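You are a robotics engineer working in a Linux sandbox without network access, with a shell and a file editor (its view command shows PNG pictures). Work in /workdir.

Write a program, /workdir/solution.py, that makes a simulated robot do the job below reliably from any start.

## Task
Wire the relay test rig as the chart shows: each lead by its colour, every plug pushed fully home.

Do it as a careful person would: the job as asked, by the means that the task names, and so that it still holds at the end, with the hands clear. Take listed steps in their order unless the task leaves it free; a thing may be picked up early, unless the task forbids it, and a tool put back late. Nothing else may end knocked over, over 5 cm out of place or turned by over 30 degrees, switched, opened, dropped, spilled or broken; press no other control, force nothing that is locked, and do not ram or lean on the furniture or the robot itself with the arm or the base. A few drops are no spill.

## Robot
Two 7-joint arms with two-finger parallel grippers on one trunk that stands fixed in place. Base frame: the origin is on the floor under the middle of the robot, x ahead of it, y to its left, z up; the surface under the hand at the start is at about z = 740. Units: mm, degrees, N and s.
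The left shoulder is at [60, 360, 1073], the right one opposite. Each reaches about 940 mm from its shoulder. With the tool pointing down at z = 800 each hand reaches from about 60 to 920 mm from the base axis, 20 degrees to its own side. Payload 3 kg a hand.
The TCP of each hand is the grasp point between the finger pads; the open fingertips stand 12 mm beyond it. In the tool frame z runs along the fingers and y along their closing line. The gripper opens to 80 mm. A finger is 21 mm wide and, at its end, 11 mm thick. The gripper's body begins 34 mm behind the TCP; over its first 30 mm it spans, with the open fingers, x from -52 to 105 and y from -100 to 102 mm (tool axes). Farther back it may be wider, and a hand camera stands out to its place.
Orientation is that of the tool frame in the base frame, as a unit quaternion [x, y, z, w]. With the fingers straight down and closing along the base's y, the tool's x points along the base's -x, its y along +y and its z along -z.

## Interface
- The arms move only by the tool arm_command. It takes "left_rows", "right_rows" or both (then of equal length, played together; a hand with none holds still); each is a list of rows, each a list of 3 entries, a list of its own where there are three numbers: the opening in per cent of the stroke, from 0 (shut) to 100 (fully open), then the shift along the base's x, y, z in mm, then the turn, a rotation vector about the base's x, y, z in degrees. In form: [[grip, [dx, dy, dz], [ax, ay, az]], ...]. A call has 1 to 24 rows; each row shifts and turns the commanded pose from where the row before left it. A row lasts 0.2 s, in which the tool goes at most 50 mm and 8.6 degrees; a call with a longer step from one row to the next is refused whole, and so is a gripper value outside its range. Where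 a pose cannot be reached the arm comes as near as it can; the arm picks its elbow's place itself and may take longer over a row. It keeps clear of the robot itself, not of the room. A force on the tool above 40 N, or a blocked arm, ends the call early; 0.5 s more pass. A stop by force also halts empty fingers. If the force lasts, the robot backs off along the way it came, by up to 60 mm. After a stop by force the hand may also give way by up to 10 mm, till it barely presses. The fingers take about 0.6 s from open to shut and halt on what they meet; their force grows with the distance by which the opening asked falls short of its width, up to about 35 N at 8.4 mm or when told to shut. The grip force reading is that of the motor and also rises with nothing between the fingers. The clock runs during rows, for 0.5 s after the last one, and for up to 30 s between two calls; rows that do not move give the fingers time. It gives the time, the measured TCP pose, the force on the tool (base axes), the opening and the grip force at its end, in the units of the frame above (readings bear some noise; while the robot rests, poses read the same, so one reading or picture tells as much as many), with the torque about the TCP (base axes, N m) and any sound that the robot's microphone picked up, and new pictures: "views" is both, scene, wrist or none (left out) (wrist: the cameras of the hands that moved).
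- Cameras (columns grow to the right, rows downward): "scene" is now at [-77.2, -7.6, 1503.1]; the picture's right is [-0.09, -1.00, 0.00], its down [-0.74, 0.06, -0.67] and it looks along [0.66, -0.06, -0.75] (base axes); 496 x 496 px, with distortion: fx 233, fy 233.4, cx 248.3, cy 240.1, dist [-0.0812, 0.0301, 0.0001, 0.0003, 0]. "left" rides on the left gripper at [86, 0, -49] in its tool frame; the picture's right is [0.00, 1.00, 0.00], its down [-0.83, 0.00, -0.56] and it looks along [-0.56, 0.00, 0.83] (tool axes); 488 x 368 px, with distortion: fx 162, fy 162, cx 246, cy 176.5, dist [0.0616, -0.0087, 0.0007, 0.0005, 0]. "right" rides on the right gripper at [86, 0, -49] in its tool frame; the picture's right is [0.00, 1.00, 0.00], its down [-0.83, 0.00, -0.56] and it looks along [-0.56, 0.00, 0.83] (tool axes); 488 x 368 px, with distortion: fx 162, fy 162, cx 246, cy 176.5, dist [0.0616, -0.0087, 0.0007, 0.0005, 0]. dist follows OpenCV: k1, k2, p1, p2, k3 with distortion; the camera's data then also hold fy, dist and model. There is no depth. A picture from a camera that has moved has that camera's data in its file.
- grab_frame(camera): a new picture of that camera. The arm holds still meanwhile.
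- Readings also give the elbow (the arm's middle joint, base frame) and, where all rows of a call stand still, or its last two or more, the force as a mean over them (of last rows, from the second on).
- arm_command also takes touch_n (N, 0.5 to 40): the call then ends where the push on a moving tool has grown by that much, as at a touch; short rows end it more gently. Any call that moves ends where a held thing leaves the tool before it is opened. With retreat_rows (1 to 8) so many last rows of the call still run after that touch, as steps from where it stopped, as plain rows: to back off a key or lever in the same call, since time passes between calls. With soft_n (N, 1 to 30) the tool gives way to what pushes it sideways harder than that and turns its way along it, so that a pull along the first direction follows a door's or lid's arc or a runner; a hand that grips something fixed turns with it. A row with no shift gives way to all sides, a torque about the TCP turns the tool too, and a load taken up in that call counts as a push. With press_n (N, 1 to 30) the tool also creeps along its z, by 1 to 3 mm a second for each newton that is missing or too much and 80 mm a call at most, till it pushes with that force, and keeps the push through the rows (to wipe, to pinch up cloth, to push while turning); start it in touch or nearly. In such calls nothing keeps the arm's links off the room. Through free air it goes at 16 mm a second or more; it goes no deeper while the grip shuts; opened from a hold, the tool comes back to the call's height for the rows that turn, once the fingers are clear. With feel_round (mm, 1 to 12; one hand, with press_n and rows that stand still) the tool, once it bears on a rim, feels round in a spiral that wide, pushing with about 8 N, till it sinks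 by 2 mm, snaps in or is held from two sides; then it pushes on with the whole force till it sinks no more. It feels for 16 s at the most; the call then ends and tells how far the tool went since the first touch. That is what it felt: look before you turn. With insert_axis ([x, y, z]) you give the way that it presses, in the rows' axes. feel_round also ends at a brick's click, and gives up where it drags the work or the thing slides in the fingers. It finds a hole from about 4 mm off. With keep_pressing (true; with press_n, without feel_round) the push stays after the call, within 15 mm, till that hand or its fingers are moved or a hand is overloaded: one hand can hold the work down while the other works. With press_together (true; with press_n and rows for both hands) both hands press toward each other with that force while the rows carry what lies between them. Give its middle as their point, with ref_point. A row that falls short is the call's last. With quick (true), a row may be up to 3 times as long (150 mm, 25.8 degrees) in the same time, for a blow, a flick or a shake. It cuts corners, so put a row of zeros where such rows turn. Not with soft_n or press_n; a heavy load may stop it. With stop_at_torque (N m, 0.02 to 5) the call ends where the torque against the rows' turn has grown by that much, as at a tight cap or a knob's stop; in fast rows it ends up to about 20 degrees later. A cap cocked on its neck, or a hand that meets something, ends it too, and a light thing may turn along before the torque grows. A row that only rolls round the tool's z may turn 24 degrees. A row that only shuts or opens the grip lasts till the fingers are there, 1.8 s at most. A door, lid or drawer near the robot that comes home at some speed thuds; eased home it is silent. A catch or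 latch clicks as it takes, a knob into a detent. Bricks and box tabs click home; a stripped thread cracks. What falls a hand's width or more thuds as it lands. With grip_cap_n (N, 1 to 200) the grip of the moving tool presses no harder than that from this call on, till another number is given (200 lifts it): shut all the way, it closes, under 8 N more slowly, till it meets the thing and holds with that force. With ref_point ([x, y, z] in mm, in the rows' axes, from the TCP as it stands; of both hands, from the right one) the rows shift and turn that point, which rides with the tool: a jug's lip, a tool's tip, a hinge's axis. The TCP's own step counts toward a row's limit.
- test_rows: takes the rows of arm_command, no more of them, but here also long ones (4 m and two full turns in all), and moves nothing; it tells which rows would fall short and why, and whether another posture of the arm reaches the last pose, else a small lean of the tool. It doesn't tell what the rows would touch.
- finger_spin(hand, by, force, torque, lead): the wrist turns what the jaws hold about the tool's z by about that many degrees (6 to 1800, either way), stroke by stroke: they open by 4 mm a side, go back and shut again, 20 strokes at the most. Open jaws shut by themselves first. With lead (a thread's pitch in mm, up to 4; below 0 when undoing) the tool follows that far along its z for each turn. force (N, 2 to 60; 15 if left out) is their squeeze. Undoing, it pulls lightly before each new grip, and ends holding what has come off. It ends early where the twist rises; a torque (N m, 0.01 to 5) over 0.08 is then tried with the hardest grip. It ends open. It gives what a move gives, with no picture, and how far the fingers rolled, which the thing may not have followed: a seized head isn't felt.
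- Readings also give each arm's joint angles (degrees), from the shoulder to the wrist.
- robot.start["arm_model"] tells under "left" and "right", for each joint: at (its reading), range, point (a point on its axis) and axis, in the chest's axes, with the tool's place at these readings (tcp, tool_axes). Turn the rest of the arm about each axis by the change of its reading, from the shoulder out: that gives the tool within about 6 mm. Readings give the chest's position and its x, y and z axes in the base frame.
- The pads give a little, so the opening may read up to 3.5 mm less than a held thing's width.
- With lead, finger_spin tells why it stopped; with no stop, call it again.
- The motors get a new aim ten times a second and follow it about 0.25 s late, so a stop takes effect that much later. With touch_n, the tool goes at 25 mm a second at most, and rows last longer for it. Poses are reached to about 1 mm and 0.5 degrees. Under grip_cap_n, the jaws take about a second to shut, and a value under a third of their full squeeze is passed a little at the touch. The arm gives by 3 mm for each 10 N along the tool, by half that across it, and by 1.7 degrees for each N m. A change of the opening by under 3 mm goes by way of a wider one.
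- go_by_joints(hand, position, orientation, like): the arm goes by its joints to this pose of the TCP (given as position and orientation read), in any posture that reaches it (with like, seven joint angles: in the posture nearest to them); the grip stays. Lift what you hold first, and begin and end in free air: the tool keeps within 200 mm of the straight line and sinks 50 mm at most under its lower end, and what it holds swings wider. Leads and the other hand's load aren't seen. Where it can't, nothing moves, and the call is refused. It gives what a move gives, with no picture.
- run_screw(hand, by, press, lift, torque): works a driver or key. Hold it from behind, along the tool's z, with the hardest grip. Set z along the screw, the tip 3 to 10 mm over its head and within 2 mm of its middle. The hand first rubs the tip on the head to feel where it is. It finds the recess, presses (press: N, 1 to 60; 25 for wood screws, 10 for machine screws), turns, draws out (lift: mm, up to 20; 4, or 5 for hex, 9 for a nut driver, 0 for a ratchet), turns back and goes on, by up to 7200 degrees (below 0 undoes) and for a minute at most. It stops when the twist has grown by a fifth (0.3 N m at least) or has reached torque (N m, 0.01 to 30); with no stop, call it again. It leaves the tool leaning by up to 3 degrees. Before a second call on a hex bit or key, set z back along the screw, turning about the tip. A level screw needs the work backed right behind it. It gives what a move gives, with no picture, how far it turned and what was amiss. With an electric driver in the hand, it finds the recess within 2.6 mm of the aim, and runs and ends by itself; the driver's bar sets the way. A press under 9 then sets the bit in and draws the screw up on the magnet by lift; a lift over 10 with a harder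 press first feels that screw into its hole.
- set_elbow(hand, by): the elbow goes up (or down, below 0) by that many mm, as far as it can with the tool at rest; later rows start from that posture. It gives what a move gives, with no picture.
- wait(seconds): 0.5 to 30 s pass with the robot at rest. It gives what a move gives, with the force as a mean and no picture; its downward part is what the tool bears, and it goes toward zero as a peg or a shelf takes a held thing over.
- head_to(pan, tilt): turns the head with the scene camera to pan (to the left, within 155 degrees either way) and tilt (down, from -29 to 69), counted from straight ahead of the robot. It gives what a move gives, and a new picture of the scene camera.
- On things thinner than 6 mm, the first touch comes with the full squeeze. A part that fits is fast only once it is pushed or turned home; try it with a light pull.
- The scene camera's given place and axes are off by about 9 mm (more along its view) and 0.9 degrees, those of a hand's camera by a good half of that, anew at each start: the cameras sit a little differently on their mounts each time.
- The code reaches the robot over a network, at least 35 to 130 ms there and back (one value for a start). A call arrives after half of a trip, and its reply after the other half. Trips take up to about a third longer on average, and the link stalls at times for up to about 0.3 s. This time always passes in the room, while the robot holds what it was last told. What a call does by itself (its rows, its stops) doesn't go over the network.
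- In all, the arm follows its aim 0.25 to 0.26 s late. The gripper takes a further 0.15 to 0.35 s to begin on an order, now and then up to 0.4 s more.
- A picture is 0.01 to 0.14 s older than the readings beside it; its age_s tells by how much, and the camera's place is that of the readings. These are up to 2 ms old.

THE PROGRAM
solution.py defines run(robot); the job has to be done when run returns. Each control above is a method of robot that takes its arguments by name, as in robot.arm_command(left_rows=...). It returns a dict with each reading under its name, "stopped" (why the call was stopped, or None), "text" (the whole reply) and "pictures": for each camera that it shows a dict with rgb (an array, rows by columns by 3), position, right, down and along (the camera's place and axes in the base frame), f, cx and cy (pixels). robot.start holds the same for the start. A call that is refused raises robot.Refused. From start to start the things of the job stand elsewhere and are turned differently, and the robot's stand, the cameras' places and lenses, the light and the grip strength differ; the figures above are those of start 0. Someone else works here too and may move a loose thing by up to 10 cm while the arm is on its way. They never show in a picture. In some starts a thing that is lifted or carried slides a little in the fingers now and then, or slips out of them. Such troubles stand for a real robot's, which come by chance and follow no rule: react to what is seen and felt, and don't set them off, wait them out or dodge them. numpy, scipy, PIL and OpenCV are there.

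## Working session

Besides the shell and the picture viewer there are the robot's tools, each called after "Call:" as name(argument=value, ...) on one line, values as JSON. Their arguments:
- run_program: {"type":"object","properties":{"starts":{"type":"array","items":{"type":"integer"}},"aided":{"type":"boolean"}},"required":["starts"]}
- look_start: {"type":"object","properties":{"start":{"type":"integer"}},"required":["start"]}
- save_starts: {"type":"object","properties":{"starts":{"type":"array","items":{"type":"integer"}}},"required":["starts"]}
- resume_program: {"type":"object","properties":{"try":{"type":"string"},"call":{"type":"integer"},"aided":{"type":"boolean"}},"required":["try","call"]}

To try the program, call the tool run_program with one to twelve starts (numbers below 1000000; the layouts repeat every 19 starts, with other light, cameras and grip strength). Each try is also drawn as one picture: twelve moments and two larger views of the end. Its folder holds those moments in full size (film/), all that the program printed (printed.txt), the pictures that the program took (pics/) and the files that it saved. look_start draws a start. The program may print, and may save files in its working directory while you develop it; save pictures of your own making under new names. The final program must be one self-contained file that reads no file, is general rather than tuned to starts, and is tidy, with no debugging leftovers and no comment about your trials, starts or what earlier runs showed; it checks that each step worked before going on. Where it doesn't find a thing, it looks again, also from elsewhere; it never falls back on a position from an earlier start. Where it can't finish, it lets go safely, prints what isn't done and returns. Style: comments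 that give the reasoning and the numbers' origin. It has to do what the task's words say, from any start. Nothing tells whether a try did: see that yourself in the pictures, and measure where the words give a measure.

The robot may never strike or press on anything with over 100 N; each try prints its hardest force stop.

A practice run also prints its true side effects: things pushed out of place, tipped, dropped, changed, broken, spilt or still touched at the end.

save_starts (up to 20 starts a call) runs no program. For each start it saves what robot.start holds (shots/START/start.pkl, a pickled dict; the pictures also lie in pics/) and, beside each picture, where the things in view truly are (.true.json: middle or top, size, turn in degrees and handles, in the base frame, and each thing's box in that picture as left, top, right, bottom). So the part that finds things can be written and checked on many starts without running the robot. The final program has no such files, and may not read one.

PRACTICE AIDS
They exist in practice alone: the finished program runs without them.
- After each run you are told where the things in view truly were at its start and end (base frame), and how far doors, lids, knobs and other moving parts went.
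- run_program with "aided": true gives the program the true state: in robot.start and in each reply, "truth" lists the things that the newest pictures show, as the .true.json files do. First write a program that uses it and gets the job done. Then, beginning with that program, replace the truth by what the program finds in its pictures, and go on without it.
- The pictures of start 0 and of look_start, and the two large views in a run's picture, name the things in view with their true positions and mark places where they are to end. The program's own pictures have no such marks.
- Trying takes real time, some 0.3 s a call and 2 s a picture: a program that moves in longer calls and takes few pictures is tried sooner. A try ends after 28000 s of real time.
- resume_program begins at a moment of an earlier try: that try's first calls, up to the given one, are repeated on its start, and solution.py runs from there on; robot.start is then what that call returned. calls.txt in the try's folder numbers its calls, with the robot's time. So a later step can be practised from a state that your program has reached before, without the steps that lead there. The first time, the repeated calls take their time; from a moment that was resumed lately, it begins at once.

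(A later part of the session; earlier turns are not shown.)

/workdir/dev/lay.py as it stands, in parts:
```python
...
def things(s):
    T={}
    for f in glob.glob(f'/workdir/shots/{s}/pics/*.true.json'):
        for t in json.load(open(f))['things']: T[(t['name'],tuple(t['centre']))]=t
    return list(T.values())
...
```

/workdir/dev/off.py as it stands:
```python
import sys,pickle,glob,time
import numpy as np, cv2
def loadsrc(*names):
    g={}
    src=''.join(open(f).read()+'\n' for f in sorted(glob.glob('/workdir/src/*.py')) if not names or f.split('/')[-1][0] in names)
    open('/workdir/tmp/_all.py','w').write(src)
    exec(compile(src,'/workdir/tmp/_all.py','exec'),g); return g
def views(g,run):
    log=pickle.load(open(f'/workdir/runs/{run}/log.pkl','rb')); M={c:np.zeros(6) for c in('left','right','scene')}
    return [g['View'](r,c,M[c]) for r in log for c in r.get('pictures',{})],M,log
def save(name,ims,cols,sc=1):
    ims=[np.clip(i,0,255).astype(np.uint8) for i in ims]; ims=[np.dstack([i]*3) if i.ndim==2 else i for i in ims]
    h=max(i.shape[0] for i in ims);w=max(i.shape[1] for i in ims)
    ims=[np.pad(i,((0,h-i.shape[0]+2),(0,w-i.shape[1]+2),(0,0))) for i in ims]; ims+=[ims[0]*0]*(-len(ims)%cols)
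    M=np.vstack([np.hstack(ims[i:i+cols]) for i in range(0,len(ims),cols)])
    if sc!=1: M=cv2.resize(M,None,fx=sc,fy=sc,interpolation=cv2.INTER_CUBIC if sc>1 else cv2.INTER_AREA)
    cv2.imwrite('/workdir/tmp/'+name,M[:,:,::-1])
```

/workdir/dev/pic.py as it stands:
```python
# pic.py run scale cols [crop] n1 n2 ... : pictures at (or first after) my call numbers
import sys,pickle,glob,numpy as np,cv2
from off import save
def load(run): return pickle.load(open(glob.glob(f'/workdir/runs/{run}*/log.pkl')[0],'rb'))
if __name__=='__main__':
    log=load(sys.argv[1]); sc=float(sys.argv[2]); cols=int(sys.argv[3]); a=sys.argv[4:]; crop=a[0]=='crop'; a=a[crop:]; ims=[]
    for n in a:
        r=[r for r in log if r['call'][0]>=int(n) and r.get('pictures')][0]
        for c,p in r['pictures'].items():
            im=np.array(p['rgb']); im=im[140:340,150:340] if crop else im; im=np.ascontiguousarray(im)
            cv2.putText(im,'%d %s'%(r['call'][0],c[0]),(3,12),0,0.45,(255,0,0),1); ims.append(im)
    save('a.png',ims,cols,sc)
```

```bash
cd /workdir/runs; for s in 0 11 6 16; do echo == $s; sed 's/array//g; s/[()]//g; s/  */ /g; s/; the commanded.*//' 016_start$s/q.txt | grep -v resight | tail -n +4 | cut -c1-135 | head -$((s==0?100:s==11?85:32)); done
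```

```text
== 0
[34] survey 34 median 0.09 max 0.23 [[601.5, 37.8, -3.8], [577.6, 272.4, -1.6], [ 564. , -192.4, -7.2]] [[-2. , 1.5, 2. , -0. , -0.4, -
[41] sighted [[442.6, 345.3, 746. ], 93, 1.22] 0.0
[44] sighted [[443., 345., 746.], 93, 1.2] 0.0
[49] down [ 0.4 1.3 -0.7] [-0.6 -0.2 0.8]
[50] shut 12.8 35.0 [ 0.3 -1. 0.2] [ 0.4 1.3 -0.6]
[53] TRIAL servo 5 0 22.5, -0.7021575882004744 'true', [486.0, 229.0, 826.0], [23.1, 0. , -9.5], 90
[57] felt 11.7 [-6.2 1.1 1.5] [0.1 1. 0.2] t86 it sank and bears again, or is held from [ 0.4 48.1]
[59] servo 11.7 [-4.7 1.5 1. ] [0.4 1.1 0.2] t88 [ 0.4 48.1]
[60] servo 11.7 [-7.3 2.4 3.8] [0.3 0.3 0.8] t90 [ 0.4 48.1]
[61] servo 11.8 [-8.8 1.4 1.5] [0.2 0.9 0.8] t91 [ 0.4 48.1]
[62] servo 11.8 [-9.1 1.1 1. ] [0. 1.1 0.1] t92 [ 0.4 48.1]
[63] servo 11.9 [-11. 1.6 1.4] [0.1 1.4 0.6] t94 [ 0.4 48.1]
[64] servo 11.9 [-11.3 1.6 1.4] [0.2 1.6 0.5] t95 [ 0.4 48.1]
[65] servo 12.0 [-11.4 1.5 -1.9] [0.1 2.4 0.1] t96 [ 0.4 48.1]
[66] servo 12.1 [-11. -0.7 -2.2] [-0.3 2.4 -0.4] t98 [ 0.4 48.1]
[67] servo 12.1 [-11.1 -0.5 0.7] [-0.1 1.8 -0.1] t99 [ 0.4 48.1]
[68] servo 12.2 [-10.9 -0.3 0.6] [ 0. 1.4 -0.3] t101 [ 0.4 48.1]
[68] RESULT servo 5 0 False 12.2
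[69] out [12.2, -6.3] 
[72] TRIAL soft 0 0 22.5, -1.1006740570148583 'true', [485.0, 231.0, 823.0], [22.8, -0.2, -9.9], 90
[77] felt 13.9 [-4.3 1.2 -0.9] [ 0.2 -0.4 0.2] t114 it sank and bears again, or is held from [ 0.6 43.2]
[78] soft 14.9 [-10.3 0.7 -0.2] [ 0.2 0.7 -0.6] t117 [ 0.3 42.8]
[79] soft 18.1 [-9.4 0.2 -0.5] [ 0.3 0.4 -0.2] snap t119 [ 0.4 43. ]
[79] RESULT soft 0 0 True 18.1
[84] out [18.2, -3.5, 18.2, -0.5, 18.1, 4.7, 17.1, 10.0, 12.5, 4.1] snap
[85] heard pop
[87] TRIAL servo -4 -1.5 22.5, -0.6880733944954128 'true', [490.0, 232.0, 827.0], [22.7, -0. , -9.6], 89
[91] felt 11.6 [-5.2 0.9 0.5] [-0.2 -1.2 0.2] t137 it sank and bears again, or is held from [-1.1 39.7]
[93] servo 11.6 [-6.1 1.7 2.7] [ 0.3 -1.3 0.8] t140 [-1.1 39.7]
[94] servo 11.7 [-7.9 -0.5 0.2] [-0.1 -0.3 0.2] t141 [-1.1 39.7]
[95] servo 11.7 [-10.4 2.1 0.1] [0.2 0.2 1. ] t142 [-1.1 39.7]
[96] servo 11.7 [-10.8 2.4 0.4] [0.7 0.2 0.8] t144 [-1.1 39.7]
[97] servo 11.8 [-10.2 0.5 0.2] [-0.1 -0.3 0.5] t145 [-1.1 39.7]
[98] servo 11.8 [-10.5 0.5 -0.3] [-0.1 0.1 0.4] t146 [-1.1 39.7]
[99] servo 11.8 [-10.2 0.4 -0.2] [0.3 0.2 0.4] t148 [-1.1 39.7]
[100] servo 11.8 [-10.2 0.4 -0.2] [0. 0.5 0.3] t149 [-1.1 39.7]
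[101] servo 11.9 [-13. 1. 0.4] [0.1 0.6 0. ] t150 [-1.1 39.7]
[102] servo 11.9 [-12.9 0.7 -0.1] [-0.1 0.3 0.6] t152 [-1.1 39.7]
[102] RESULT servo -4 -1.5 False 11.9
[103] out [11.9, -4.8] 
[106] TRIAL wiggle 5 0 22.5, -1.0799123876435843 'true', [486.0, 233.0, 827.0], [22.3, 0.2, -9.5], 90
[112] felt 11.8 [-5.8 1.8 0.4] [-0.1 1.1 0.5] t166 it sank and bears again, or is held from [-0.1 48.2]
[113] wiggle 13.2 [-10.2 1.9 3.1] [0. 0.9 1.2] t169 [-0.1 47.8]
[114] wiggle 14.7 [-8.3 1.4 3.2] [0.5 1.1 0.3] t173 [-0.3 48.1]
[115] wiggle 17.6 [-9.5 2. 5. ] [0.2 0.7 0.7] snap t176 [-0.4 48.1]
[115] RESULT wiggle 5 0 True 17.6
[120] out [17.6, -4.6, 17.5, 0.3, 17.5, 5.5, 17.5, 9.8, 17.4, 15.0] snap
[121] heard pop
[123] TRIAL soft -4 -1.5 22.5, -1.247681272331884 'true', [489.0, 229.0, 824.0], [22.3, -0.8, -9.3], 89
[127] felt 11.8 [-6. -0.3 1.9] [-0.3 -1.3 0.2] t193 it sank and bears again, or is held from [-1.5 40. ]
[128] soft 12.0 [-10.6 1.5 0.3] [0.4 0.2 0.7] t196 [-1.5 38.9]
[129] soft 12.0 [-11.2 0.9 -0.4] [0.2 0.1 0.6] t198 [-1.2 39. ]
[130] soft 12.0 [-10.8 0.3 -0.3] [-0.1 0. 0.6] t201 [-1.2 39.2]
[130] RESULT soft -4 -1.5 False 12.0
[131] out [12.0, -5.8] 
[134] TRIAL soft 0 2.5 22.0, -0.5642201834862385 'true', [490.0, 230.0, 826.0], [ 22.3, -0.2, -10. ], 89
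[139] felt 19.4 [-7. 0.1 0.4] [-0.1 0.7 0. ] snap t231 it sank and bears again, or is held from [ 0.4 42.8]
[139] RESULT soft 0 2.5 True 19.4
[144] out [19.4, 5.0, 18.4, 7.5, 15.5, 8.2, 12.1, 3.3, 10.4, 2.6] snap
[145] heard pop
[147] TRIAL servo 0 0 21.5, -1.1357289496078393 'true', [485.0, 230.0, 825.0], [21.4, 0.2, -9.6], 91
[152] felt 18.2 [-6.3 0.6 -1.5] [-0.1 0.2 0.1] snap t254 it sank and bears again, or is held from [ 0.1 43.3]
[153] RESULT servo 0 0 True 18.2
[158] out [18.0, 7.4, 16.3, 7.7, 12.6, 4.4, 9.9, 2.6, 7.7, 2.7] snap
[159] heard pop
[161] TRIAL soft 5 0 21.5, -1.0437400936440335 'true', [485.0, 227.0, 825.0], [ 21.4, -0.3, -10.4], 90
[165] felt 11.8 [-6.1 -0.7 1.5] [ 0. 0.7 -0.2] t273 it sank and bears again, or is held from [-0.5 47.7]
[166] soft 12.2 [-10.7 0.8 0.9] [0.2 1. 0.3] t276 [-0.4 47.4]
[167] soft 12.2 [-10.4 0.4 0.1] [0. 1.3 0.3] t278 [-0.1 47.3]
[168] soft 12.4 [-11. 0.3 1.1] [ 0. 0.9 -0.2] t281 [-0.3 47.2]
[168] RESULT soft 5 0 False 12.4
[169] out [12.4, -4.3] 
[172] TRIAL wiggle 0 2.5 21.5, -0.8628854001487394 'true', [491.0, 230.0, 826.0], [ 21.8, 0.2, -10.1], 90
[176] felt 14.2 [-6.6 0.4 -1.3] [-0.3 0.1 -0.5] t301 it sank and bears again, or is held from [ 1. 43.2]
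[177] wiggle 16.3 [-10.3 0.1 -0.2] [ 0. 0.6 -0.1] t304 [ 0.9 43.1]
[178] wiggle 18.9 [-9.2 0.4 -2.6] [-0.1 1.5 -0.1] snap t307 [ 0.9 43. ]
[178] RESULT wiggle 0 2.5 True 18.9
[183] out [18.8, -5.9, 18.8, -1.1, 18.8, 2.0, 18.1, 7.6, 15.3, 8.0] snap
[184] heard pop
[186] TRIAL wiggle -4 -1.5 21.0, -1.0453692602295743 'true', [487.0, 229.0, 826.0], [ 21.4, -0.4, -10.1], 91
[191] felt 14.3 [-7.2 -0.7 0.1] [ 0. 0.2 -0.2] t331 it sank and bears again, or is held from [-0.7 39.9]
[192] wiggle 18.1 [-7.5 1.4 1.2] [ 0.1 -0.2 0.3] snap t334 [-0.3 39.6]
[192] RESULT wiggle -4 -1.5 True 18.1
[197] out [18.0, -0.7, 18.0, 2.6, 18.0, 7.3, 16.0, 8.0, 11.3, 3.4] snap
[198] heard pop
[200] TRIAL servo 0 2.5 20.5, -0.6222853108271906 'true', [488.0, 229.0, 827.0], [20.7, -0.6, -9.2], 93
[206] felt 11.5 [-6.5 0.6 -1.2] [ 0.3 0.7 -0.3] t356 it sank and bears again, or is held from [ 2. 42.7]
[208] servo 11.5 [-5.1 1. 0.6] [0.2 0.2 0. ] t358 [ 2. 42.7]
[209] servo 11.6 [-7.3 0.3 3.1] [ 0.2 0. -0.1] t359 [ 2. 42.7]
[210] servo 12.7 [-10. 1. 1.4] [0.4 0.7 0. ] t361 [ 2. 42.7]
[211] servo 12.8 [-8.9 0.7 0.9] [0.6 0.6 0. ] t362 [ 2. 42.7]
[212] servo 12.8 [-8.7 0.8 1.1] [-0.2 1. 0.3] t363 [ 2. 42.7]
[213] servo 12.8 [-9.2 2.8 1.2] [0.2 0.8 0. ] t365 [ 2. 42.7]
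[214] servo 13.1 [-10.4 1.1 -0.9] [-0.1 1.7 -0.2] t366 [ 2. 42.7]
[215] servo 13.3 [-10.5 -0.4 0.8] [-0.1 1. -0.4] t367 [ 2. 42.7]
[216] servo 13.5 [-10.8 1.1 -1.2] [ 0.3 1.2 -0.2] t369 [ 2. 42.7]
[217] servo 13.5 [-10.3 1.1 -0.7] [-0.2 1.6 0.2] t370 [ 2. 42.7]
[217] RESULT servo 0 2.5 False 13.5
[218] out [13.5, -5.4] 
[221] TRIAL wiggle 0 0 20.5, -0.8833752648975229 'true', [484.0, 232.0, 824.0], [21. , 0.1, -9.6], 92
== 11
[34] survey 45 median 0.19 max 0.65 [[514.4, -21.4, -0. ], [531. , 220.7, 7.3], [ 543.8, -248.3, -6.9]] [[ 0.3, 7.2, 0.8, -0.9, -0.3, -
[37] sighted [[293.1, 225.1, 746. ], 88, 1.19] 0.0
[40] sighted [[293.2, 224.7, 746. ], 88, 1.2] 0.0
[44] down [0.3 0.6 0.9] [-0.1 0.1 0.4]
[45] shut 12.9 40.6 [-0.3 1. 0.3] [0.3 0.6 0.9]
[48] TRIAL soft 0 0 23.0, -0.6169895551395013 'true', [447.0, 165.0, 824.0], [ 22.9, 0.3, -10.8], 90
[52] felt 14.9 [-6.4 0.2 0.5] [-0.1 -0.3 0.7] t94 it sank and bears again, or is held from [-0.9 43.3]
[53] soft 18.5 [-8.9 -0.4 0.5] [0. 0.6 0.4] snap t96 [-1.3 43. ]
[53] RESULT soft 0 0 True 18.5
[58] out [18.5, -6.7, 18.5, -2.7, 18.5, 2.1, 18.4, 6.3, 17.7, 9.9] snap
[59] heard pop
[61] TRIAL wiggle 0 2.5 22.0, -0.5745617062551817 'true', [451.0, 165.0, 822.0], [ 22.5, 0.2, -11. ], 90
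[65] felt 13.4 [-6.4 1.6 0.2] [-0.2 -0.4 -0.9] t116 it sank and bears again, or is held from [ 1.8 43.4]
[66] wiggle 14.7 [-10.4 2.6 -0.1] [-2.6 0.8 -1.6] t119 [ 1.4 42.8]
[67] wiggle 16.6 [-8.2 3.7 0.6] [-4.1 0.5 -2.4] t123 [ 1.2 42.9]
[68] wiggle 18.6 [-8.3 5.4 2.9] [-4.9 -0.6 -3.4] snap t126 [ 1.4 42.9]
[68] RESULT wiggle 0 2.5 True 18.6
[73] out [18.6, -3.9, 18.5, 0.1, 18.5, 2.4, 17.9, 6.4, 16.1, 6.8] snap
[74] heard pop
[76] TRIAL servo 0 0 22.0, -0.5620886094583427 'true', [450.0, 164.0, 822.0], [ 22.2, 0.4, -12.2], 90
[80] felt 17.7 [-6.9 -0.3 -0.6] [ 0.4 -0.5 -0.6] snap t151 it sank and bears again, or is held from [ 0.3 43.6]
[81] RESULT servo 0 0 True 17.7
[86] out [17.4, 6.8, 16.3, 8.1, 14.6, 8.0, 10.5, 2.8, 7.6, 2.2] snap
[87] heard pop
[89] TRIAL soft -4 -1.5 21.5, -0.8853899480124966 'true', [444.0, 164.0, 823.0], [ 21.5, 0.4, -12.4], 89
[93] felt 11.0 [-5.4 1.8 1. ] [ 0.2 -0.7 0.4] t171 it sank and bears again, or is held from [-1.5 39.4]
[94] soft 11.4 [-10.1 0.6 0.3] [-0.2 0.3 0.2] t173 [-1.3 38.4]
[95] soft 11.4 [-11.2 0.3 -0.1] [0.1 0.4 0.6] t176 [-1.3 38.4]
[96] soft 11.5 [-11. 0.1 0.1] [0.1 0.5 0.7] t179 [-1.3 38.4]
[96] RESULT soft -4 -1.5 False 11.5
[97] out [11.4, -7.8] 
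[100] TRIAL servo -4 -1.5 21.5, -0.7404551627327837 'true', [452.0, 165.0, 824.0], [ 21.7, 0.1, -11.9], 90
[104] felt 11.0 [-4.9 -0.4 -0.7] [ 0.3 -0.6 0.5] t192 it sank and bears again, or is held from [-1.6 40.1]
[106] servo 11.0 [-4.9 2. 0.6] [ 0.8 -0.4 1.2] t194 [-1.6 40.1]
[107] servo 11.1 [-9.3 1.8 0.7] [0.4 0.1 1. ] t196 [-1.6 40.1]
[108] servo 11.1 [-9.5 1.8 0.5] [0.1 0.2 1. ] t197 [-1.6 40.1]
[109] servo 11.1 [-9.4 1.7 0.6] [-0.2 0.3 1. ] t199 [-1.6 40.1]
[110] servo 11.2 [-9.2 2. 0.3] [0.7 0.6 1.1] t200 [-1.6 40.1]
[111] servo 11.3 [-11.4 2.4 1.1] [0.1 0.8 1.3] t202 [-1.6 40.1]
[112] servo 11.3 [-11.9 0.6 0.5] [0.1 0.8 0.7] t203 [-1.6 40.1]
[113] servo 11.5 [-11.5 -0. -2.1] [-0.2 1.1 0.4] t205 [-1.6 40.1]
[114] servo 11.4 [-9.5 -0.7 -0.8] [-0.4 0.6 0.1] t206 [-1.6 40.1]
[115] servo 11.5 [-9.2 -0.7 -0.4] [0. 0.7 0.3] t208 [-1.6 40.1]
[115] RESULT servo -4 -1.5 False 11.5
[116] out [11.4, -5.0] 
[119] TRIAL soft 5 0 21.5, -0.7683403512825805 'true', [446.0, 165.0, 824.0], [ 22. , -0.2, -11.6], 91
[123] felt 11.2 [-7. 0.4 1.1] [-0.5 0.9 -0.2] t222 it sank and bears again, or is held from [-0.1 47.9]
[124] soft 11.5 [-10.6 1. 0.1] [0. 1.2 0.7] t225 [ 0.1 47.3]
[125] soft 11.6 [-10.7 0.6 1.2] [-0.3 1.5 0.2] t227 [ 0.1 47.3]
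[126] soft 11.6 [-10.4 0.5 1.1] [0.1 1.4 0.4] t230 [ 0.1 47.3]
[126] RESULT soft 5 0 False 11.6
[127] out [11.6, -6.3] 
[130] TRIAL servo 5 0 21.5, -0.6750547826461607 'true', [451.0, 166.0, 823.0], [ 22.1, -0.2, -12.2], 90
[134] felt 10.8 [-5.4 1. -0.4] [-0.2 0.9 -0.3] t243 it sank and bears again, or is held from [ 0.1 48.1]
[136] servo 10.8 [-4.4 -0.4 3.4] [-0.1 0.2 -0.2] t246 [ 0.1 48.1]
[137] servo 10.8 [-8.3 1. 1.6] [-0.3 1. 0.4] t247 [ 0.1 48.1]
[138] servo 10.8 [-8.4 0.8 1.8] [-0.2 1.3 0.4] t248 [ 0.1 48.1]
[139] servo 10.9 [-10.4 2.2 1.9] [0.1 1. 0.6] t250 [ 0.1 48.1]
[140] servo 10.9 [-10.5 0.3 1.8] [-0.2 1.2 0.5] t251 [ 0.1 48.1]
[141] servo 11.1 [-12.3 0.4 -0.9] [-0.3 2.1 0. ] t253 [ 0.1 48.1]
[142] servo 11.1 [-10.2 -0.6 -1.6] [-0.1 2.4 0. ] t254 [ 0.1 48.1]
[143] servo 11.1 [-10.2 -0.6 -1.5] [-0.2 2.2 0.1] t256 [ 0.1 48.1]
[144] servo 11.1 [-10.2 -0.3 -1.4] [-0.2 2. -0.1] t257 [ 0.1 48.1]
[145] servo 11.2 [-10.2 1.4 -1.2] [-0.1 2. 0.8] t258 [ 0.1 48.1]
[145] RESULT servo 5 0 False 11.2
[146] out [11.2, -5.7] 
[149] TRIAL wiggle 5 0 22.0, -0.6868617739698263 'true', [446.0, 163.0, 824.0], [ 22. , -0.1, -12.1], 89
[153] felt 11.4 [-5.4 0.2 2.2] [-0.1 0.8 0.1] t271 it sank and bears again, or is held from [-0. 48.7]
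[154] wiggle 13.9 [-11. 3.6 2.7] [0.2 1.3 1.2] t274 [-0.1 48.2]
[155] wiggle 16.1 [-9.7 1.1 4.4] [0. 0.9 0.3] t278 [ 0.1 48.4]
[156] wiggle 18.4 [-9.9 0.9 3. ] [-0.1 1.9 0. ] snap t281 [-0. 48.3]
[156] RESULT wiggle 5 0 True 18.4
[161] out [18.4, -6.0, 18.4, -2.2, 18.3, 2.1, 18.2, 6.7, 18.1, 11.0] snap
[162] heard pop
[164] TRIAL servo 0 2.5 21.5, -0.8416992344938264 'true', [450.0, 165.0, 821.0], [ 21.2, 0.1, -12.8], 87
[168] felt 11.3 [-6.5 0.1 1.5] [ 0.2 -0.2 -0.5] t301 it sank and bears again, or is held from [ 1.9 44.1]
[170] servo 11.3 [-4.5 1.7 0.4] [ 0.5 -0.4 0.6] t303 [ 1.9 44.1]
[171] servo 11.4 [-8.7 1.7 1. ] [0.5 0. 0.3] t305 [ 1.9 44.1]
[172] servo 11.4 [-8.8 1.8 1.2] [ 0.1 -0.1 0.4] t306 [ 1.9 44.1]
[173] servo 11.4 [-9.1 1.5 1. ] [-0.1 0. 0.4] t307 [ 1.9 44.1]
[174] servo 11.6 [-11.4 0.7 1.1] [0.3 0.4 0.1] t309 [ 1.9 44.1]
[175] servo 11.6 [-11.2 0.9 1.2] [0.2 0.3 0.5] t310 [ 1.9 44.1]
[176] servo 11.7 [-8.3 -0.4 -2.4] [-0.4 0.8 -0.5] t312 [ 1.9 44.1]
[177] servo 11.7 [-10.6 -0. -1.5] [ 0.3 0.8 -0.6] t313 [ 1.9 44.1]
[178] servo 11.8 [-10.9 0.3 -1.7] [-0.2 1.3 -0.1] t315 [ 1.9 44.1]
== 6
[34] survey 47 median 0.17 max 0.43 [[665. , -37.1, 6.6], [638. , 204.7, 15.3], [ 624.1, -276.2, -5.1]] [[-3. , -4.4, -1.4, 0.3, -0. , 
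[37] sighted [[431.2, 233.3, 746. ], 92, 1.22] 0.0
[40] sighted [[431.3, 232.3, 746. ], 92, 1.21] 0.0
[43] down [ 0.1 -0.1 0.7] [-0.6 0.4 0. ]
[44] shut 13.0 26.1 [0.1 0.3 1.1] [ 0.1 -0.1 0.7]
[47] TRIAL soft 5 0 23.0, 0.23304235958797534 'true', [588.0, -145.0, 824.0], [ 22.5, 0.5, -11.1], 90
[53] felt 5.4 [-7.4 0.6 -0.1] [ 0.2 0.1 -0.2] t96 it sank and bears again, or is held from [-7.9 51.2]
[54] soft 5.8 [-9.7 1.3 0.1] [-0.2 0.4 -2.3] t99 [-8.3 50.7]
[55] soft 6.0 [-11.1 -0.2 0.2] [-0.2 -0.3 -2.6] t101 [-8.5 50.9]
[56] soft 6.0 [-10.8 -0. -0.1] [-0.4 -0.3 -2.6] t104 [-8.5 50.9]
[56] RESULT soft 5 0 False 6.0
[57] out [6.0, -6.1] 
[60] TRIAL wiggle 5 0 23.0, -0.6066698682332484 'true', [592.0, -143.0, 823.0], [ 22.3, 0.5, -11.2], 89
[61] ! arm_command stopped in row 6 left hand: the force on the tool passed its limit at 40 N the readings are from after the []
[66] felt 6.6 [-7.4 1.6 -0.3] [ 0.1 -1.4 -1.8] t123 it sank and bears again, or is held from [-7.6 52.1]
[67] wiggle 8.3 [-9.6 6.5 -0.5] [-0.3 -1.2 -4.6] t126 [-8.5 51.9]
[68] wiggle 9.4 [-9.9 6.3 -0.8] [-3.8 -1.3 -6.3] t130 [-8.4 52.1]
[69] wiggle 11.2 [-10.8 4.7 1.8] [-1.7 -0.7 -2.5] t133 [-7.7 52.1]
[69] RESULT wiggle 5 0 False 11.2
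[70] out [11.2, -6.5] 
[73] TRIAL servo 0 0 23.5, -0.23867085848219222 'true', [590.0, -147.0, 823.0], [ 23.2, -0.5, -12.2], 84
[78] felt 4.3 [-7.7 0.9 -0. ] [-2.8 -1.2 -4.8] t160 [-7.4 46.2]
[80] servo 4.2 [-7.2 0.2 1.3] [-0.3 -1.2 -4.1] t162 [-7.4 46.2]
[81] servo 4.3 [-9.1 1.7 0.3] [-0.7 -0.5 -4.4] t163 [-7.4 46.2]
[82] servo 4.3 [-9.3 1.6 0.7] [-0.8 -0.8 -4.7] t165 [-7.4 46.2]
[83] servo 4.4 [-8.8 1.5 0.6] [-0.6 -0.5 -4.5] t166 [-7.4 46.2]
[84] servo 4.5 [-10.6 0.8 0.3] [-0.3 -0.5 -4.6] t167 [-7.4 46.2]
[85] servo 4.5 [-10.8 0.8 0.4] [ 0.1 -0.4 -4.9] t169 [-7.4 46.2]
[86] servo 4.5 [-9.9 -2.2 -0.5] [ 0.2 -0.2 -4.7] t170 [-7.4 46.2]
[87] servo 4.5 [-10.7 0.8 -0. ] [-0.4 -0.8 -4.5] t171 [-7.4 46.2]
[88] servo 4.5 [-10.8 0.4 0.1] [-0.2 -0.4 -5.1] t173 [-7.4 46.2]
[89] servo 4.5 [-10.6 0.3 0.4] [-0.5 -0.8 -4.2] t174 [-7.4 46.2]
== 16
[34] Traceback most recent call last:
 File "solution.py", line 1149, in run
 try: _runr
 ~~~~^^^
 File "solution.py", line 1156, in _run
 job.wiring={c:[Socketnamed[n],k for n,k in e] for c,e in {'green': ['supply', 0, 'jig', 0], 'black': ['supply', 1, 'jig', 2], 'red': [
 ~~~~~^^^
KeyError: 'supply'
```

```bash
cd /workdir/runs; cl(){ sed 's/array//g; s/[()]//g; s/  */ /g; s/; the commanded.*//' $1; }; grep -h RESULT 016_start{0,11}/q.txt | cut -d' ' -f3- | sort | tr '\n' ';'; echo; for s in 0 11; do cl 016_start$s/q.txt | grep -A100 'TRIAL regrip' | grep -v -E 'resight|pop|out'| cut -c1-100 | head -22; done; head -5 016_start16/q.txt; head -3 016_start6/q.txt; grep resight 016_start6/q.txt | head -4; cd ../dev; python3 pic.py 016_start6 0.9 4 47 60 73 90
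```

```text
regrip -4 -1.5 False 15.5;regrip -4 -1.5 True 18.2;regrip 0 0 False 15.0;regrip 0 0 True 19.2;regrip 0 2.5 False 13.6;regrip 0 2.5 False 13.6;regrip 5 0 False 13.0;regrip 5 0 False 14.9;servo -4 -1.5 False 11.5;servo -4 -1.5 False 11.9;servo 0 0 True 17.7;servo 0 0 True 18.2;servo 0 2.5 False 11.8;servo 0 2.5 False 13.5;servo 5 0 False 11.2;servo 5 0 False 12.2;soft -4 -1.5 False 11.5;soft -4 -1.5 False 12.0;soft 0 0 True 18.1;soft 0 0 True 18.5;soft 0 2.5 False 16.0;soft 0 2.5 True 19.4;soft 5 0 False 11.6;soft 5 0 False 12.4;wiggle -4 -1.5 True 17.9;wiggle -4 -1.5 True 18.1;wiggle 0 0 True 17.6;wiggle 0 0 True 17.8;wiggle 0 2.5 True 18.6;wiggle 0 2.5 True 18.9;wiggle 5 0 True 17.6;wiggle 5 0 True 18.4;
[236] TRIAL regrip 0 2.5 21.0, -0.9914579968144166 'true', [486.0, 231.0, 826.0], [ 20.9, 0.3, -10. 
[241] felt 12.5 [-5.5 0.8 -1.6] [ 0.1 0.5 -0.6] t414 it sank and bears again, or is held from [ 2.7 
[243] regripped 12.4 [-0.1 0. -0.1] [-0.1 0.2 -0.7] t416 [ 2.7 43.3]
[244] pressed 13.4 [-10.4 2.5 1.8] [0.4 0.4 0.3] t419 [ 2.7 43. ]
[246] regripped 13.4 [-0.1 -0.1 0.1] [ 0.2 0.3 -0.5] t423 [ 2.7 43. ]
[247] pressed 13.6 [-10.7 2.2 1.5] [ 0.6 0.9 -0.1] t425 [ 3.1 43. ]
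[247] RESULT regrip 0 2.5 False 13.6
[251] TRIAL regrip -4 -1.5 20.5, -0.37755102040816324 'true', [490.0, 228.0, 824.0], [21.2, 0.3, -9.
[256] felt 12.4 [-5.6 0.3 -1.4] [ 0.1 -0.3 0.4] t440 it sank and bears again, or is held from [-1.3 
[258] regripped 12.4 [-0.1 0.1 0.2] [-0.4 0.1 0.6] t442 [-1.3 40.4]
[259] pressed 14.2 [-9.6 2.9 1.4] [0.5 0.7 1.2] t445 [-1.2 40.1]
[261] regripped 14.2 [-0.2 0. 0. ] [-0.2 0.1 -0.2] t448 [-1.2 40.1]
[262] pressed 18.2 [-8.8 2.4 1. ] [0.2 0.9 1.4] snap t450 [-1.4 39.9]
[262] RESULT regrip -4 -1.5 True 18.2
[270] TRIAL regrip 0 0 21.0, -0.747600257375095 'true', [489.0, 227.0, 825.0], [ 21.2, 0.2, -11.2], 
[276] felt 14.3 [-7.2 0.5 -0. ] [ 0. 0.7 -0.2] t475 it sank and bears again, or is held from [ 0.4 4
[278] regripped 14.3 [ 0.4 -0.5 0.1] [ 0.1 -0.1 -0.5] t478 [ 0.4 41.3]
[279] pressed 15.2 [-10.2 1.4 1.8] [0.7 0.9 0.4] t480 [ 0.4 40.9]
[281] regripped 15.2 [-0.1 -0. -0.2] [ 0.2 0.3 -0.3] t484 [ 0.4 40.9]
[282] pressed 19.2 [-8.7 2.6 1.6] [0.4 0.9 0.5] snap t486 [ 0.5 40.9]
[282] RESULT regrip 0 0 True 19.2
[290] TRIAL regrip 5 0 21.0, -0.5 'true', [489.0, 230.0, 824.0], [ 20.8, -0.4, -11.6], 94
[222] TRIAL regrip 0 2.5 21.0, -0.9453233854667494 'true', [451.0, 166.0, 824.0], [ 21.5, -0.3, -11.
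[228] felt 13.3 [-6.1 1.4 -0.2] [-0.2 0.5 0. ] t407 it sank and bears again, or is held from [ 1.6 4
[230] regripped 13.3 [ 0.2 -0.1 0.2] [ 0.3 -0.1 -0.4] t410 [ 1.6 44.3]
[231] pressed 13.7 [-10.3 2.3 1.7] [-0.2 0.1 -0.6] t413 [ 1.4 44. ]
[233] regripped 13.7 [ 0.1 0.1 -0.1] [-0.2 0. -0.4] t416 [ 1.4 44. ]
[234] pressed 13.6 [-10.2 2.5 1.8] [0.2 0.7 0.5] t419 [ 1.3 44.1]
[234] RESULT regrip 0 2.5 False 13.6
[238] TRIAL regrip -4 -1.5 21.0, -0.5780831261705061 'true', [450.0, 165.0, 824.0], [ 20.8, 0.3, -11
[243] felt 14.0 [-7.2 -0.6 0.5] [ 0.2 -0.5 0.2] t438 it sank and bears again, or is held from [-0.8 
[245] regripped 14.0 [-0.3 0.2 0.1] [0.3 0.5 0. ] t441 [-0.8 38.7]
[246] pressed 14.4 [-10.2 2.8 1.8] [0.1 0.6 0.4] t444 [-0.9 38.4]
[248] regripped 14.4 [-0.2 0.6 0. ] [ 0.1 -0.2 0.2] t447 [-0.9 38.4]
[249] pressed 15.5 [-10.2 3. 1.7] [-0.1 -0.1 -1.1] t450 [-1.2 38.1]
[249] RESULT regrip -4 -1.5 False 15.5
[253] TRIAL regrip 5 0 20.5, -0.546082928498673 'true', [451.0, 164.0, 822.0], [ 21. , -0.1, -12.2],
[257] felt 5.9 [-7.5 -0. -0.1] [0. 0.1 0.4] t466 it sank and bears again, or is held from [ 0.1 48.4
[259] regripped 5.9 [-0.1 0.4 -0. ] [0.1 0.1 0.2] t469 [ 0.1 48.4]
[260] pressed 12.0 [-7.9 1.7 3.2] [0.1 0.9 0.9] t472 [ 0.1 48. ]
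[262] regripped 11.9 [ 0. -0.1 0. ] [0.1 0.3 0.2] t475 [ 0.1 48. ]
[263] pressed 13.0 [-10.2 2.6 2. ] [-0.2 0.9 1. ] t478 [ 0.1 47.9]
[263] RESULT regrip 5 0 False 13.0
[267] TRIAL regrip 0 0 20.5, -1.0610626890127743 'true', [450.0, 164.0, 825.0], [19.8, -0.7, -8.9], 
[34] jig [516.6 -26.    5. ] [3.2 3.  3.3 3.3 3.7 5. ]
[34] supply [558.8 215.    7.5] [0.9 0.8 2. ]
[34] meter [ 440.8 -203.     0. ] [3.5 1.1 3.2]
[34] Traceback (most recent call last):
  File "solution.py", line 1149, in run
[34] jig [660.6 -40.    5. ] [4.3 5.  4.  4.  5.  3.7]
[34] supply [634.8 195.   15. ] [2.  3.4 3.7]
[34] meter [ 618.8 -275.    -7.5] [4. 3. 2.]
[47]   resight jig 5 [ 0.  -0.1 -0. ] [0.1 0.2 0.1 0.2 0.2]
[60]   resight jig 5 [-0.2 -0.2  0.1] [0.4 0.2 0.1 0.2 0.3]
[73]   resight jig 5 [ 0.4  0.2 -0. ] [0.1 0.1 0.  0.1 0.1]
[93]   resight jig 5 [-0.1 -0.2  0. ] [0.3 0.2 0.1 0.2 0.3]
```

View /workdir/tmp/a.png

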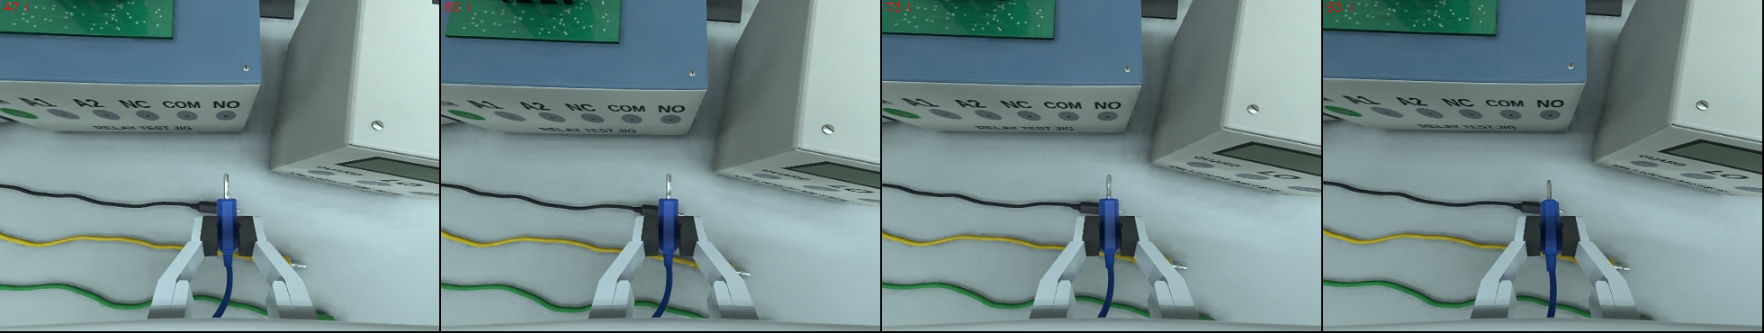

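```bash
cd /workdir/dev; python3 pic.py 016_start16 0.9 3 1 $(python3 -c "
from pic import load
print(*[r['call'][0] for r in load('016_start16') if r.get('pictures')][1:])"); python3 -c "
import lay
for s in range(19): print(s,[(t['name'],t['centre'],t['yaw']) for t in lay.things(s) if 'size' in t and 'lead' not in t['name'] and 'plug' not in t['name']])"
```

```text
0 [('bench supply', [673.0, 270.0, 802.0], -92.0)]
1 [('milliohm meter', [734.0, -259.0, 802.0], -92.0)]
2 [('milliohm meter', [774.0, -203.0, 802.0], -86.0)]
3 [('milliohm meter', [825.0, -259.0, 802.0], -91.0)]
4 [('milliohm meter', [665.0, -200.0, 802.0], -85.0)]
5 [('milliohm meter', [671.0, -230.0, 802.0], -99.0)]
6 [('milliohm meter', [719.0, -284.0, 802.0], -95.0)]
7 [('bench supply', [688.0, 115.0, 802.0], -80.0)]
8 [('bench supply', [630.0, 115.0, 802.0], -93.0)]
9 [('bench supply', [614.0, 204.0, 802.0], -87.0)]
10 [('milliohm meter', [665.0, -166.0, 802.0], -96.0)]
11 [('milliohm meter', [639.0, -260.0, 802.0], -97.0)]
12 [('bench supply', [668.0, 265.0, 802.0], -85.0)]
13 [('bench supply', [810.0, 212.0, 802.0], -85.0)]
14 [('milliohm meter', [890.0, -221.0, 802.0], -90.0)]
15 [('milliohm meter', [684.0, -226.0, 802.0], -104.0)]
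16 [('milliohm meter', [625.0, -266.0, 802.0], -95.0)]
17 [('bench supply', [654.0, 100.0, 802.0], -90.0)]
18 [('bench supply', [673.0, 256.0, 802.0], -93.0)]
```

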